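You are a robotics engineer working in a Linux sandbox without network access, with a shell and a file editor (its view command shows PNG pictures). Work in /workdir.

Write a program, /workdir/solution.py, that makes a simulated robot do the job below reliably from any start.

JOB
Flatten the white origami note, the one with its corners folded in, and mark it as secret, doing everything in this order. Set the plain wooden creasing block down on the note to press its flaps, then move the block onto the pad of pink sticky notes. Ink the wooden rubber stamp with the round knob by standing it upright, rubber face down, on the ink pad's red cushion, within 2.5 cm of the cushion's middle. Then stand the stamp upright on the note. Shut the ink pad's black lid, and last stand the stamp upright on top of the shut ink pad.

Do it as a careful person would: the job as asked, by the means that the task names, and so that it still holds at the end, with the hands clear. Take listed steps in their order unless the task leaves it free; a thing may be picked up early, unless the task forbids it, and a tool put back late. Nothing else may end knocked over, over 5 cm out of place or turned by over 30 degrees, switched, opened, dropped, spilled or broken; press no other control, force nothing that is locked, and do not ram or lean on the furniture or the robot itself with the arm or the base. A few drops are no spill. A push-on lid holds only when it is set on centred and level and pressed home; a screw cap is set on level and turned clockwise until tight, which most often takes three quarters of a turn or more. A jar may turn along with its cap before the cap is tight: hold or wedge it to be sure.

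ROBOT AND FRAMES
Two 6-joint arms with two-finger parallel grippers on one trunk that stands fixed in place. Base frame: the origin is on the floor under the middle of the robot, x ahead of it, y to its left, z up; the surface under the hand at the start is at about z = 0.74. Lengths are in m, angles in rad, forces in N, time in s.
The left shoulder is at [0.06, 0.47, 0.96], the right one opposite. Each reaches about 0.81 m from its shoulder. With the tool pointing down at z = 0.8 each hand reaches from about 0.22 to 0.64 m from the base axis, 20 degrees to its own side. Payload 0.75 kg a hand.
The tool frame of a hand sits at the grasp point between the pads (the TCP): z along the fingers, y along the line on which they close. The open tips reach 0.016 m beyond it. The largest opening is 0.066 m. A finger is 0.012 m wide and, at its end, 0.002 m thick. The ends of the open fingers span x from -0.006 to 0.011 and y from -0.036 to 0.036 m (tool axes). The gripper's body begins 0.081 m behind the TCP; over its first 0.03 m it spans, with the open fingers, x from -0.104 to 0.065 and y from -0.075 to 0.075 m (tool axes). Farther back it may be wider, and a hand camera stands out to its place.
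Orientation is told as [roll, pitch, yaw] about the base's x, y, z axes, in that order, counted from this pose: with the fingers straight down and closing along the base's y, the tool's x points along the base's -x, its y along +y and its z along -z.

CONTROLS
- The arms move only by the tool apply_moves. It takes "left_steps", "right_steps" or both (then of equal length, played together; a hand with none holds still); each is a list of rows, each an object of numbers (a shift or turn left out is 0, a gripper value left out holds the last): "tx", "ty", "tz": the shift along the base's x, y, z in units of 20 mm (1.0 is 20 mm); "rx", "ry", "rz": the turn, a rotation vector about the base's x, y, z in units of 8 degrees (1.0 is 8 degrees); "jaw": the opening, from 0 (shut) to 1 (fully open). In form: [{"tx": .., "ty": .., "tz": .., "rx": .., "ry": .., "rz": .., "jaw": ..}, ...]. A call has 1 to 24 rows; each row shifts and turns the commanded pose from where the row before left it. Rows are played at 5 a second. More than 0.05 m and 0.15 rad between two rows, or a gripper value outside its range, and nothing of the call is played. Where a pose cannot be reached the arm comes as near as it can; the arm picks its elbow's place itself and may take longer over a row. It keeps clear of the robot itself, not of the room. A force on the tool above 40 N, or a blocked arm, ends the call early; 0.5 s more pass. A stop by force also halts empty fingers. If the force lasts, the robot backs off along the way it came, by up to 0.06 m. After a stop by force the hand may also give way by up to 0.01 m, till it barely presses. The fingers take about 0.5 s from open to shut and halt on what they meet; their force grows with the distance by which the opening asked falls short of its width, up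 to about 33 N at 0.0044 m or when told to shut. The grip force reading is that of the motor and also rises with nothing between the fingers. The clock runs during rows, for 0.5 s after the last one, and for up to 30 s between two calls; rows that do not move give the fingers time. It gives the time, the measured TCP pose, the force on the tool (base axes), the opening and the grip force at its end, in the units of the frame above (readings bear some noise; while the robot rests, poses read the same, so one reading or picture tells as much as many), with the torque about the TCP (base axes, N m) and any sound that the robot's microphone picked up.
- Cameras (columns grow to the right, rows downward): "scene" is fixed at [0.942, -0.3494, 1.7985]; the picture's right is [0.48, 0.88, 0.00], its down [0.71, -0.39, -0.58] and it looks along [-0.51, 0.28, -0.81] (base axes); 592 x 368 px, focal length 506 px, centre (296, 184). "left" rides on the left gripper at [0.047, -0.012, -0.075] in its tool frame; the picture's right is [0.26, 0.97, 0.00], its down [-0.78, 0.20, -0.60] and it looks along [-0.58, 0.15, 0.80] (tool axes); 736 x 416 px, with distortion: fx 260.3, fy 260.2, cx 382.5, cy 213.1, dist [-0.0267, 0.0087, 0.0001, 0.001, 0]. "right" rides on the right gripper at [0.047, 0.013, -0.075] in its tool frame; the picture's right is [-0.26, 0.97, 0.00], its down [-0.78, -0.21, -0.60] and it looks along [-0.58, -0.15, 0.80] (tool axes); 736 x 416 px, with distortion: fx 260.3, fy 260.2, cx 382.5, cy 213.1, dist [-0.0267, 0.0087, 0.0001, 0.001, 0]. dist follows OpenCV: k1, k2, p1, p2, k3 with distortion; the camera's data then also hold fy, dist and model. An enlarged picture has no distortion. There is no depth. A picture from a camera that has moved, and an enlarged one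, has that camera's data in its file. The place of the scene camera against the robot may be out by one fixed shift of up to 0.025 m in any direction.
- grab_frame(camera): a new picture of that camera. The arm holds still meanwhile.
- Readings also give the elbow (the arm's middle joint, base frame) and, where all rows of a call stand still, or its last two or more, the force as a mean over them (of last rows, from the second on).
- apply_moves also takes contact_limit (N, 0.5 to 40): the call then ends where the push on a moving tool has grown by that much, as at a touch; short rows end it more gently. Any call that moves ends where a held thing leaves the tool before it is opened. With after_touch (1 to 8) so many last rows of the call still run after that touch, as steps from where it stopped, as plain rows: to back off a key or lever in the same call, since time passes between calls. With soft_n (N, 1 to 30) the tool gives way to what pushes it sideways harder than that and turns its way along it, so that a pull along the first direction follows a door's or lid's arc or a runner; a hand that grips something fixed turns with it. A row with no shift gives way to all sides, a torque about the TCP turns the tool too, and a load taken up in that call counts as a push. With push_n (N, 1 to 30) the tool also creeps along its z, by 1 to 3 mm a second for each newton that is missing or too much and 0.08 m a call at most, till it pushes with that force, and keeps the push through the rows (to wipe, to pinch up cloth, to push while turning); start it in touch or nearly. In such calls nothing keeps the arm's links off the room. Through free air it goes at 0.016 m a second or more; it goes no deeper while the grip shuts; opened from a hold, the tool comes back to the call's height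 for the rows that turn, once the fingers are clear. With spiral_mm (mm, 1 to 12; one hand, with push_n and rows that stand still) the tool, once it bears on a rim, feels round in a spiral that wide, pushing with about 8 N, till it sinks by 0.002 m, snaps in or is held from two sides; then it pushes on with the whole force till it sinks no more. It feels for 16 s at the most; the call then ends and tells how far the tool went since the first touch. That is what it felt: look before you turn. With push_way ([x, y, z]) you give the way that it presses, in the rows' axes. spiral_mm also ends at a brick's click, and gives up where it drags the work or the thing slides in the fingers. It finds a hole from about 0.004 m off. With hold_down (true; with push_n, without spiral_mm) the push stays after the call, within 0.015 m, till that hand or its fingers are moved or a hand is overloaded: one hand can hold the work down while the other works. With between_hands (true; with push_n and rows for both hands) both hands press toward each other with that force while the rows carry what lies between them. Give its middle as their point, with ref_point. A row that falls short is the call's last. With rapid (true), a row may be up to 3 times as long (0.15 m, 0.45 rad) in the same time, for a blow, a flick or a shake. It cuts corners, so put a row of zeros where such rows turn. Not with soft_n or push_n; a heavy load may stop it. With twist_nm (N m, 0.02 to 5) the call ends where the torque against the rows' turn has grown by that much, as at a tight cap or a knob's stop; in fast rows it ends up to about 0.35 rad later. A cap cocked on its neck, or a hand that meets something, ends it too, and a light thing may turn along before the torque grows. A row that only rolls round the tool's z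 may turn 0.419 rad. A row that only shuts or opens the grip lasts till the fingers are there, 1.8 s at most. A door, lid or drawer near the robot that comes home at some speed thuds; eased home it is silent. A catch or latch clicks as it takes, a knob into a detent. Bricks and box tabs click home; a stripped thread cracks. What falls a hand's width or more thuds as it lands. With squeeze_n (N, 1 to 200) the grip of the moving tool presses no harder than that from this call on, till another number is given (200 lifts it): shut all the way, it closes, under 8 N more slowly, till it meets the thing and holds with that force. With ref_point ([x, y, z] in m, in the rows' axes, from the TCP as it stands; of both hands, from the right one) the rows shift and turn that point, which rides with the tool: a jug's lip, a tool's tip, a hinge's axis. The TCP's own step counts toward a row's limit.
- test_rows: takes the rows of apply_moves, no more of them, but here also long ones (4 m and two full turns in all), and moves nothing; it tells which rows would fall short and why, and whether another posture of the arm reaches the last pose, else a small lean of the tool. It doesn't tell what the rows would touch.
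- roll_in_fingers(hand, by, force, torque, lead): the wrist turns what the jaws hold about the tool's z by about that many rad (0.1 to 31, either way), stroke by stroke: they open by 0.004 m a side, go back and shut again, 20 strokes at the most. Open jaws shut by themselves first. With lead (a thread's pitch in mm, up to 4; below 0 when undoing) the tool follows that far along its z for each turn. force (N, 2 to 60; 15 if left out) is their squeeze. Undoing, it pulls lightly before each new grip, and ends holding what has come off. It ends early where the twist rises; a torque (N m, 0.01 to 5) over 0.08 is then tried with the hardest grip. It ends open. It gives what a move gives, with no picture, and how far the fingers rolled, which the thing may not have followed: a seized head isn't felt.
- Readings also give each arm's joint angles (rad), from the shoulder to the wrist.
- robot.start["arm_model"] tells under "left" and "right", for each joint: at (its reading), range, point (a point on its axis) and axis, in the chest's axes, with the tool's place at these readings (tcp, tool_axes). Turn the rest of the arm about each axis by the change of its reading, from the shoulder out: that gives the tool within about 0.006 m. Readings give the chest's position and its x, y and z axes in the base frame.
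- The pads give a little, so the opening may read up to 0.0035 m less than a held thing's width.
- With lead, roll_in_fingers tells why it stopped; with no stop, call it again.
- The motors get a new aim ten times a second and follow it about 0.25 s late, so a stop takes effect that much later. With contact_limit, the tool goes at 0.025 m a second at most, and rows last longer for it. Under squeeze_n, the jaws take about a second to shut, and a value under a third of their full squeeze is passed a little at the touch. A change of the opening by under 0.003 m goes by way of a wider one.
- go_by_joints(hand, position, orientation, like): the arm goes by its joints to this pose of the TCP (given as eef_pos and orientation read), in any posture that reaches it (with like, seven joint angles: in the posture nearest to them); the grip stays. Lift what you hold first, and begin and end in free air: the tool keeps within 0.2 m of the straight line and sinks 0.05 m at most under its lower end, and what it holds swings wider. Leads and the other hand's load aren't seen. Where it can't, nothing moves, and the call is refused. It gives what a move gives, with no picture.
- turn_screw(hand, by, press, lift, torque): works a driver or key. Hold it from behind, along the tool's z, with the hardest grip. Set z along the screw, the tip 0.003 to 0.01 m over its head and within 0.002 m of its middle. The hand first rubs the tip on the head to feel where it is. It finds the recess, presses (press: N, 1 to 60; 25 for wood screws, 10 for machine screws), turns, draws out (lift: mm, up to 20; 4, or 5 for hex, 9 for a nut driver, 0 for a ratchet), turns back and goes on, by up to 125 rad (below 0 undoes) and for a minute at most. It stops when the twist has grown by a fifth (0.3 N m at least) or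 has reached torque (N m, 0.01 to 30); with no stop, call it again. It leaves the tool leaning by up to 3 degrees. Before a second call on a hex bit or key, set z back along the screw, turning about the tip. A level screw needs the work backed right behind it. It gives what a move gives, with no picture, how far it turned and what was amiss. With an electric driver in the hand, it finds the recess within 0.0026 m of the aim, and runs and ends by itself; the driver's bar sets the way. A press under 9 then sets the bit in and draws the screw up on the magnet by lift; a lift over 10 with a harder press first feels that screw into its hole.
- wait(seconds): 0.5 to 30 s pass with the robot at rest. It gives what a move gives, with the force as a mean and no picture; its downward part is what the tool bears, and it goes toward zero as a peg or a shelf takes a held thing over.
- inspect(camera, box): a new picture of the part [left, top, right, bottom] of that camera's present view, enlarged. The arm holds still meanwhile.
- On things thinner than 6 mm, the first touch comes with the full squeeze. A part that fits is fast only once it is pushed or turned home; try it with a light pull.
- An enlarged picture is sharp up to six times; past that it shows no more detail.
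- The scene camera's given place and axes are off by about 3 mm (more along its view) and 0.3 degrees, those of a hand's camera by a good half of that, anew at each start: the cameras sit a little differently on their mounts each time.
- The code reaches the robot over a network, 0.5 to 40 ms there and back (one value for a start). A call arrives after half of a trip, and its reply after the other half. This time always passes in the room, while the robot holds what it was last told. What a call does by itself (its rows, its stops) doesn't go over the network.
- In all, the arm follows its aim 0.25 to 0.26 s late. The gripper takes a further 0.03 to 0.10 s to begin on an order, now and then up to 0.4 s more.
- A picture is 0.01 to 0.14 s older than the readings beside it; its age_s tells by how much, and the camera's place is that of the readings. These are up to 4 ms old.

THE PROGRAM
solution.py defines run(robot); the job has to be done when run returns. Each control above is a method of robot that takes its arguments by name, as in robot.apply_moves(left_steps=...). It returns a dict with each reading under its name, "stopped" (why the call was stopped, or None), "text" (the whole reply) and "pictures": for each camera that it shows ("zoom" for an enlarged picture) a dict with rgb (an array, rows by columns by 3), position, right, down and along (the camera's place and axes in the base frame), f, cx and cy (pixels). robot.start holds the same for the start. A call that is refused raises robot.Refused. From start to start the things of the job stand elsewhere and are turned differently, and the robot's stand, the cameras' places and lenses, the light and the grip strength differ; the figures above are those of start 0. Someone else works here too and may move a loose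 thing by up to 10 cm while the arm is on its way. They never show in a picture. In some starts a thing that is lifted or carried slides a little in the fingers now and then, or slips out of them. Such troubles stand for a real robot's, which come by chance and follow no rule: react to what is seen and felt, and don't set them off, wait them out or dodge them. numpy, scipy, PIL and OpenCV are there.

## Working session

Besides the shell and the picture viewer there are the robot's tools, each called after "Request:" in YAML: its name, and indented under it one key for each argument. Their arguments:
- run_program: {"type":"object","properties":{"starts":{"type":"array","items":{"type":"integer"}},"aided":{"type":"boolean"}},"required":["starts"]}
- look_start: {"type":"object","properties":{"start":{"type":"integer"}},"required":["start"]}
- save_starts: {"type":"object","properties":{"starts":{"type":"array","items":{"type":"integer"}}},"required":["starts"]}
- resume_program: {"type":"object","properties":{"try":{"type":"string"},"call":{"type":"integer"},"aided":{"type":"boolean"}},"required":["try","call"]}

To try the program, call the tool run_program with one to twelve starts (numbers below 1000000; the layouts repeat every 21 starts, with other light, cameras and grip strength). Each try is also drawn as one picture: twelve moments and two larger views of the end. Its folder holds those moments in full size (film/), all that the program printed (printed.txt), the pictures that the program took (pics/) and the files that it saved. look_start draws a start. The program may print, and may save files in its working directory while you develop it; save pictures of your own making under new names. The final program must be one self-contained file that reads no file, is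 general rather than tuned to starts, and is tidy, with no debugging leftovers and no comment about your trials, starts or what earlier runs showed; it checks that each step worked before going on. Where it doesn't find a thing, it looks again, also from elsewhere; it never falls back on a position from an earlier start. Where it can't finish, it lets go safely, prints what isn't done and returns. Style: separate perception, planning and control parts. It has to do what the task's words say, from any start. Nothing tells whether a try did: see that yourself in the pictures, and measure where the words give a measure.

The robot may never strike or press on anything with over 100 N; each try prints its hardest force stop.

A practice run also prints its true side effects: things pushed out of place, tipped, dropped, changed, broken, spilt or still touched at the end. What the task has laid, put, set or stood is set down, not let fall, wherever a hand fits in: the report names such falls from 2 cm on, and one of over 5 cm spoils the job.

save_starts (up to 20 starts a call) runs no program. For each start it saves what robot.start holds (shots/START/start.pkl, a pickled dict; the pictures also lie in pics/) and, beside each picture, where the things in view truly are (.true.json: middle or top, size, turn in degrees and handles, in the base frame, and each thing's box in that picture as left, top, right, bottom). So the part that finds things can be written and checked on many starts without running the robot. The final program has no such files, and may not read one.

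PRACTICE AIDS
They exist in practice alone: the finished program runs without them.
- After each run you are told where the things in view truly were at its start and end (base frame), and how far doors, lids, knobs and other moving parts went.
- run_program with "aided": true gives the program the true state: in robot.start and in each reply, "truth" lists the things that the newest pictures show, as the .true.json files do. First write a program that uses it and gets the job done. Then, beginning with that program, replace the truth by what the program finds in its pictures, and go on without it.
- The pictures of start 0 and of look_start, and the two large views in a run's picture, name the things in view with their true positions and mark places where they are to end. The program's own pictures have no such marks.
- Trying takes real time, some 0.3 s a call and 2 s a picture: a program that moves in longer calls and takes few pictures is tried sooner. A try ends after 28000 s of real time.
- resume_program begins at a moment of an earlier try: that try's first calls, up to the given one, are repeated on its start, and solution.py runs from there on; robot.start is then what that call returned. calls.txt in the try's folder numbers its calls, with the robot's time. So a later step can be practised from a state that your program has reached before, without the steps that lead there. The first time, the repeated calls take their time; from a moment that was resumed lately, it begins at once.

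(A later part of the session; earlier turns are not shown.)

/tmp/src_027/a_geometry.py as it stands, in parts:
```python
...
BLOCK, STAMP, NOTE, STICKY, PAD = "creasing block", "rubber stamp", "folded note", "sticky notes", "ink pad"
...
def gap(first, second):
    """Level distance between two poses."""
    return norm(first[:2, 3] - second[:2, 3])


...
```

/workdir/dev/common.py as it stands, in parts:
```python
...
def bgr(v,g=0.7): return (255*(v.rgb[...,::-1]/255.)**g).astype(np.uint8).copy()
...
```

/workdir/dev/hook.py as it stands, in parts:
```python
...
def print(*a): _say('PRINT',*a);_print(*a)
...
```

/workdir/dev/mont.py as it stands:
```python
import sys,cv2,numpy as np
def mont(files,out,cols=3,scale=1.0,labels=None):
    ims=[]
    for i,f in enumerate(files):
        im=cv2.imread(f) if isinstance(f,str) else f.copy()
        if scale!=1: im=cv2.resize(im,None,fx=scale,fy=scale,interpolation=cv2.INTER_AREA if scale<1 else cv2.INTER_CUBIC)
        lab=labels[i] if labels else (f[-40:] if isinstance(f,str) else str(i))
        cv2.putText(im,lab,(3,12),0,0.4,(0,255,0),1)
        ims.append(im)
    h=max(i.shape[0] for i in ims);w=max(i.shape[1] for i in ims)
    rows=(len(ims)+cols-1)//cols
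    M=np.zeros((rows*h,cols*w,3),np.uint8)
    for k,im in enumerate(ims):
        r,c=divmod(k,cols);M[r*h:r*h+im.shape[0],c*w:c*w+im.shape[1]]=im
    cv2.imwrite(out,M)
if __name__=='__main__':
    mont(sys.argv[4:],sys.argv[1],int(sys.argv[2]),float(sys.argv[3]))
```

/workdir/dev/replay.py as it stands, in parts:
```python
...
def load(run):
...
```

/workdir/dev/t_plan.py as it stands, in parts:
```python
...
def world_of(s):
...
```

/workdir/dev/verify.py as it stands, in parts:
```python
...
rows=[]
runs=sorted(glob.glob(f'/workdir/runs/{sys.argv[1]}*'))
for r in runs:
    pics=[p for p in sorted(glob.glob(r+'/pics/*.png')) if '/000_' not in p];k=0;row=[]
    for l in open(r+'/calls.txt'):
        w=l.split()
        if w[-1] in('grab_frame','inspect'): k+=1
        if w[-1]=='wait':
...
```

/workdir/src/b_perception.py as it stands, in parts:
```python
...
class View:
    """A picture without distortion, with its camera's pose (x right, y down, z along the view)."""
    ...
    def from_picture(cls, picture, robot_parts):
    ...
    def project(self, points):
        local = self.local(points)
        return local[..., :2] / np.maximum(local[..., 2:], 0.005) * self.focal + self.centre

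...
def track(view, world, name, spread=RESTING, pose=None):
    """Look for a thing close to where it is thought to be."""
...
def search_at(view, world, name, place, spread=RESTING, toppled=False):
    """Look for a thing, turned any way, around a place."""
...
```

View /workdir/dev/v/ver0.png

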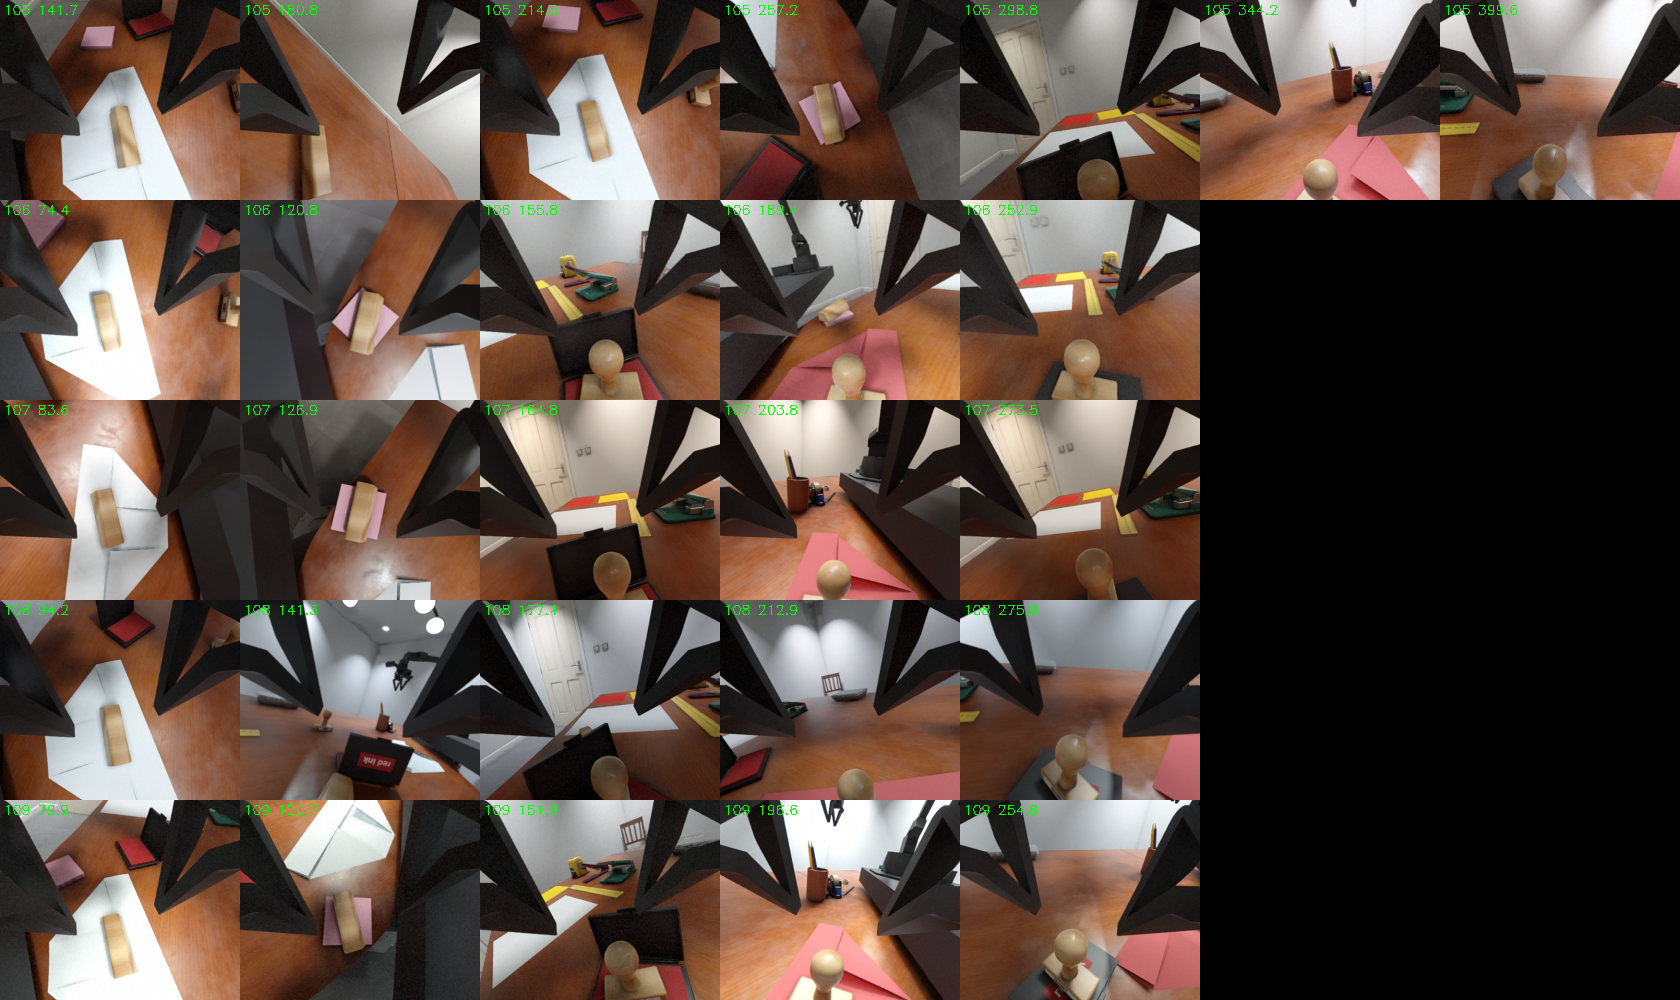

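View /workdir/dev/v/ver1.png

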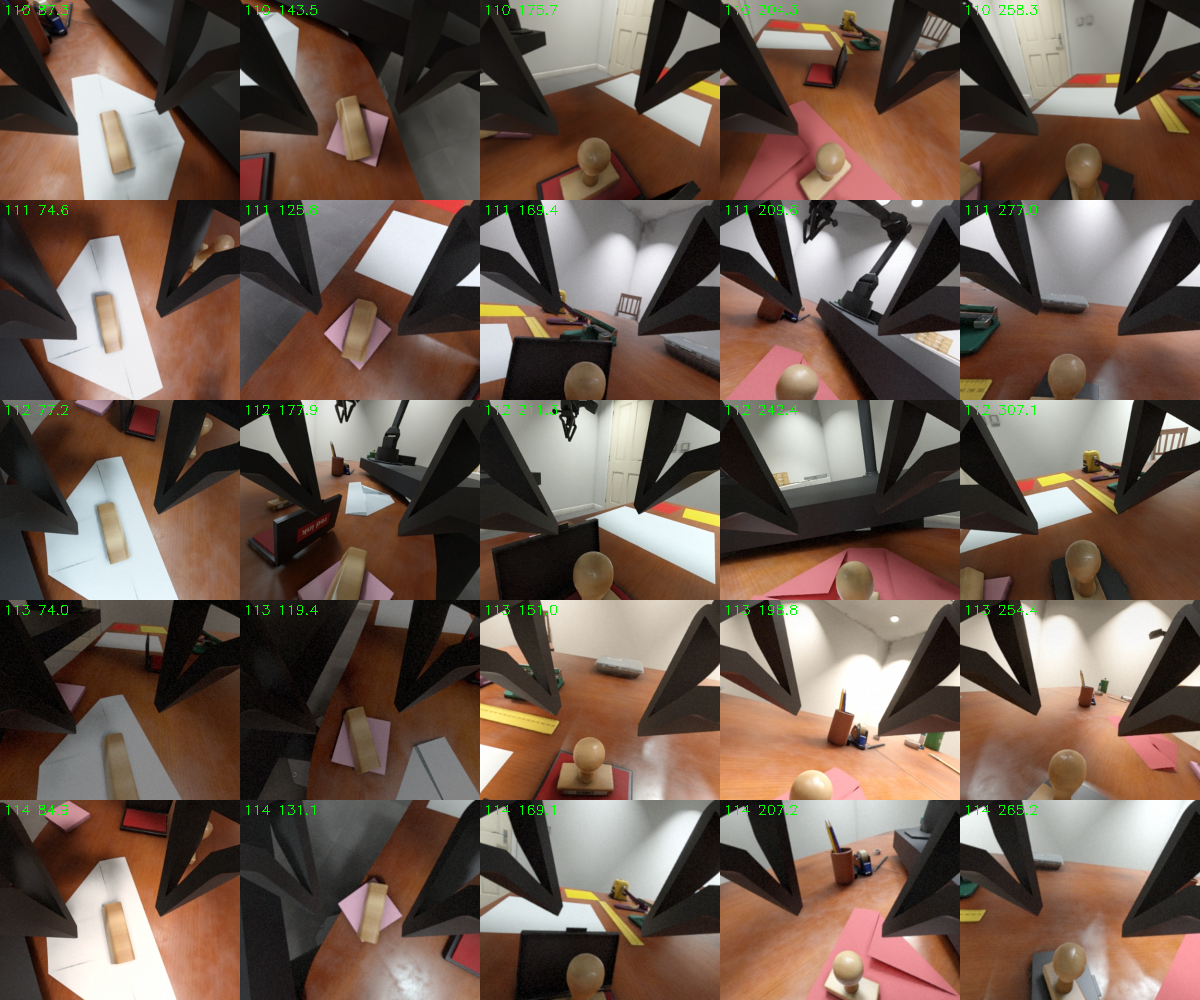

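```bash
cd /workdir/dev; cat > verify2.py <<'E'
from common import *
tiles=[]
for r in sorted(glob.glob(f'/workdir/runs/{sys.argv[1]}*')):
    pics=[p for p in sorted(glob.glob(r+'/pics/*.png')) if '/000_' not in p];k=0;ks=[];s=int(r.split('start')[1])
    for l in open(r+'/calls.txt'):
        w=l.split()
        if w[-1] in('grab_frame','inspect'): k+=1
        if w[-1]=='wait': ks.append(k)
    from t_plan import world_of
    _,w=world_of(s%21);del w.poses[BLOCK],w.poses[STAMP];o=f'{s}';col=[]
    for k,t in((ks[-3],PAD),(ks[-2],NOTE)):
        p=next(p for p in pics[k:] if 'scene' in p);d=json.load(open(p[:-3]+'json'));d['rgb']=cv2.imread(p)[...,::-1]
        v=View.from_picture(d,[]);w.poses.pop(STAMP,None);w.note_colour='inked'
        a=track(v,w,t)
        if a.score>.5: w.poses[t]=a.pose
        b=search_at(v,w,STAMP,w.poses[t]);o+=f' {t} {gap(a.pose,b.pose)*1e3:.0f}mm ({a.score:.2f},{b.score:.2f})'
        c=v.project(w.poses[t][:3,3]+[0,0,.02]);col.append(cv2.resize(cv2.getRectSubPix(bgr(v),(80,80),tuple(map(float,c))),(160,160),interpolation=cv2.INTER_CUBIC))
    cv2.putText(col[0],str(s),(3,14),0,.45,(0,255,0),1);tiles.append(np.vstack(col));print(o)
cv2.imwrite('v/ver.png',np.hstack(tiles))
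E
OPENBLAS_NUM_THREADS=1 python3 verify2.py 029
python3 - <<'E'
import glob,cv2,numpy as np
r='/workdir/runs/029_start105'
pics=[p for p in sorted(glob.glob(r+'/pics/*.png')) if '/000_' not in p];k=0;t=[]
for l in open(r+'/calls.txt'):
    w=l.split()
    if w[-1] in('grab_frame','inspect'):
        if 70<float(w[1])<183 and 'scene' not in pics[k]:
            im=cv2.resize(cv2.imread(pics[k]),(260,150),interpolation=cv2.INTER_AREA);cv2.putText(im,w[1],(3,14),0,.45,(0,255,0),1);t.append(im)
        k+=1
t+=[t[0]*0]*(-len(t)%6)
cv2.imwrite('/workdir/dev/v/m1.png',np.vstack([np.hstack(t[i:i+6]) for i in range(0,len(t),6)]))
E
```

```text
105 ink pad 1mm (0.93,0.82) folded note 6mm (1.05,0.81)
106 ink pad 3mm (0.79,0.81) folded note 7mm (1.01,0.37)
107 ink pad 3mm (0.73,0.42) folded note 9mm (0.90,0.84)
108 ink pad 9mm (0.93,0.88) folded note 7mm (1.05,0.62)
109 ink pad 5mm (0.80,0.91) folded note 6mm (0.95,0.87)
110 ink pad 4mm (0.89,0.92) folded note 2mm (0.98,0.78)
111 ink pad 4mm (0.85,1.00) folded note 7mm (0.95,0.79)
112 ink pad 8mm (0.84,0.71) folded note 17mm (1.05,0.71)
113 ink pad 3mm (0.76,1.03) folded note 12mm (1.00,0.60)
114 ink pad 12mm (0.87,0.92) folded note 13mm (1.05,0.81)
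```

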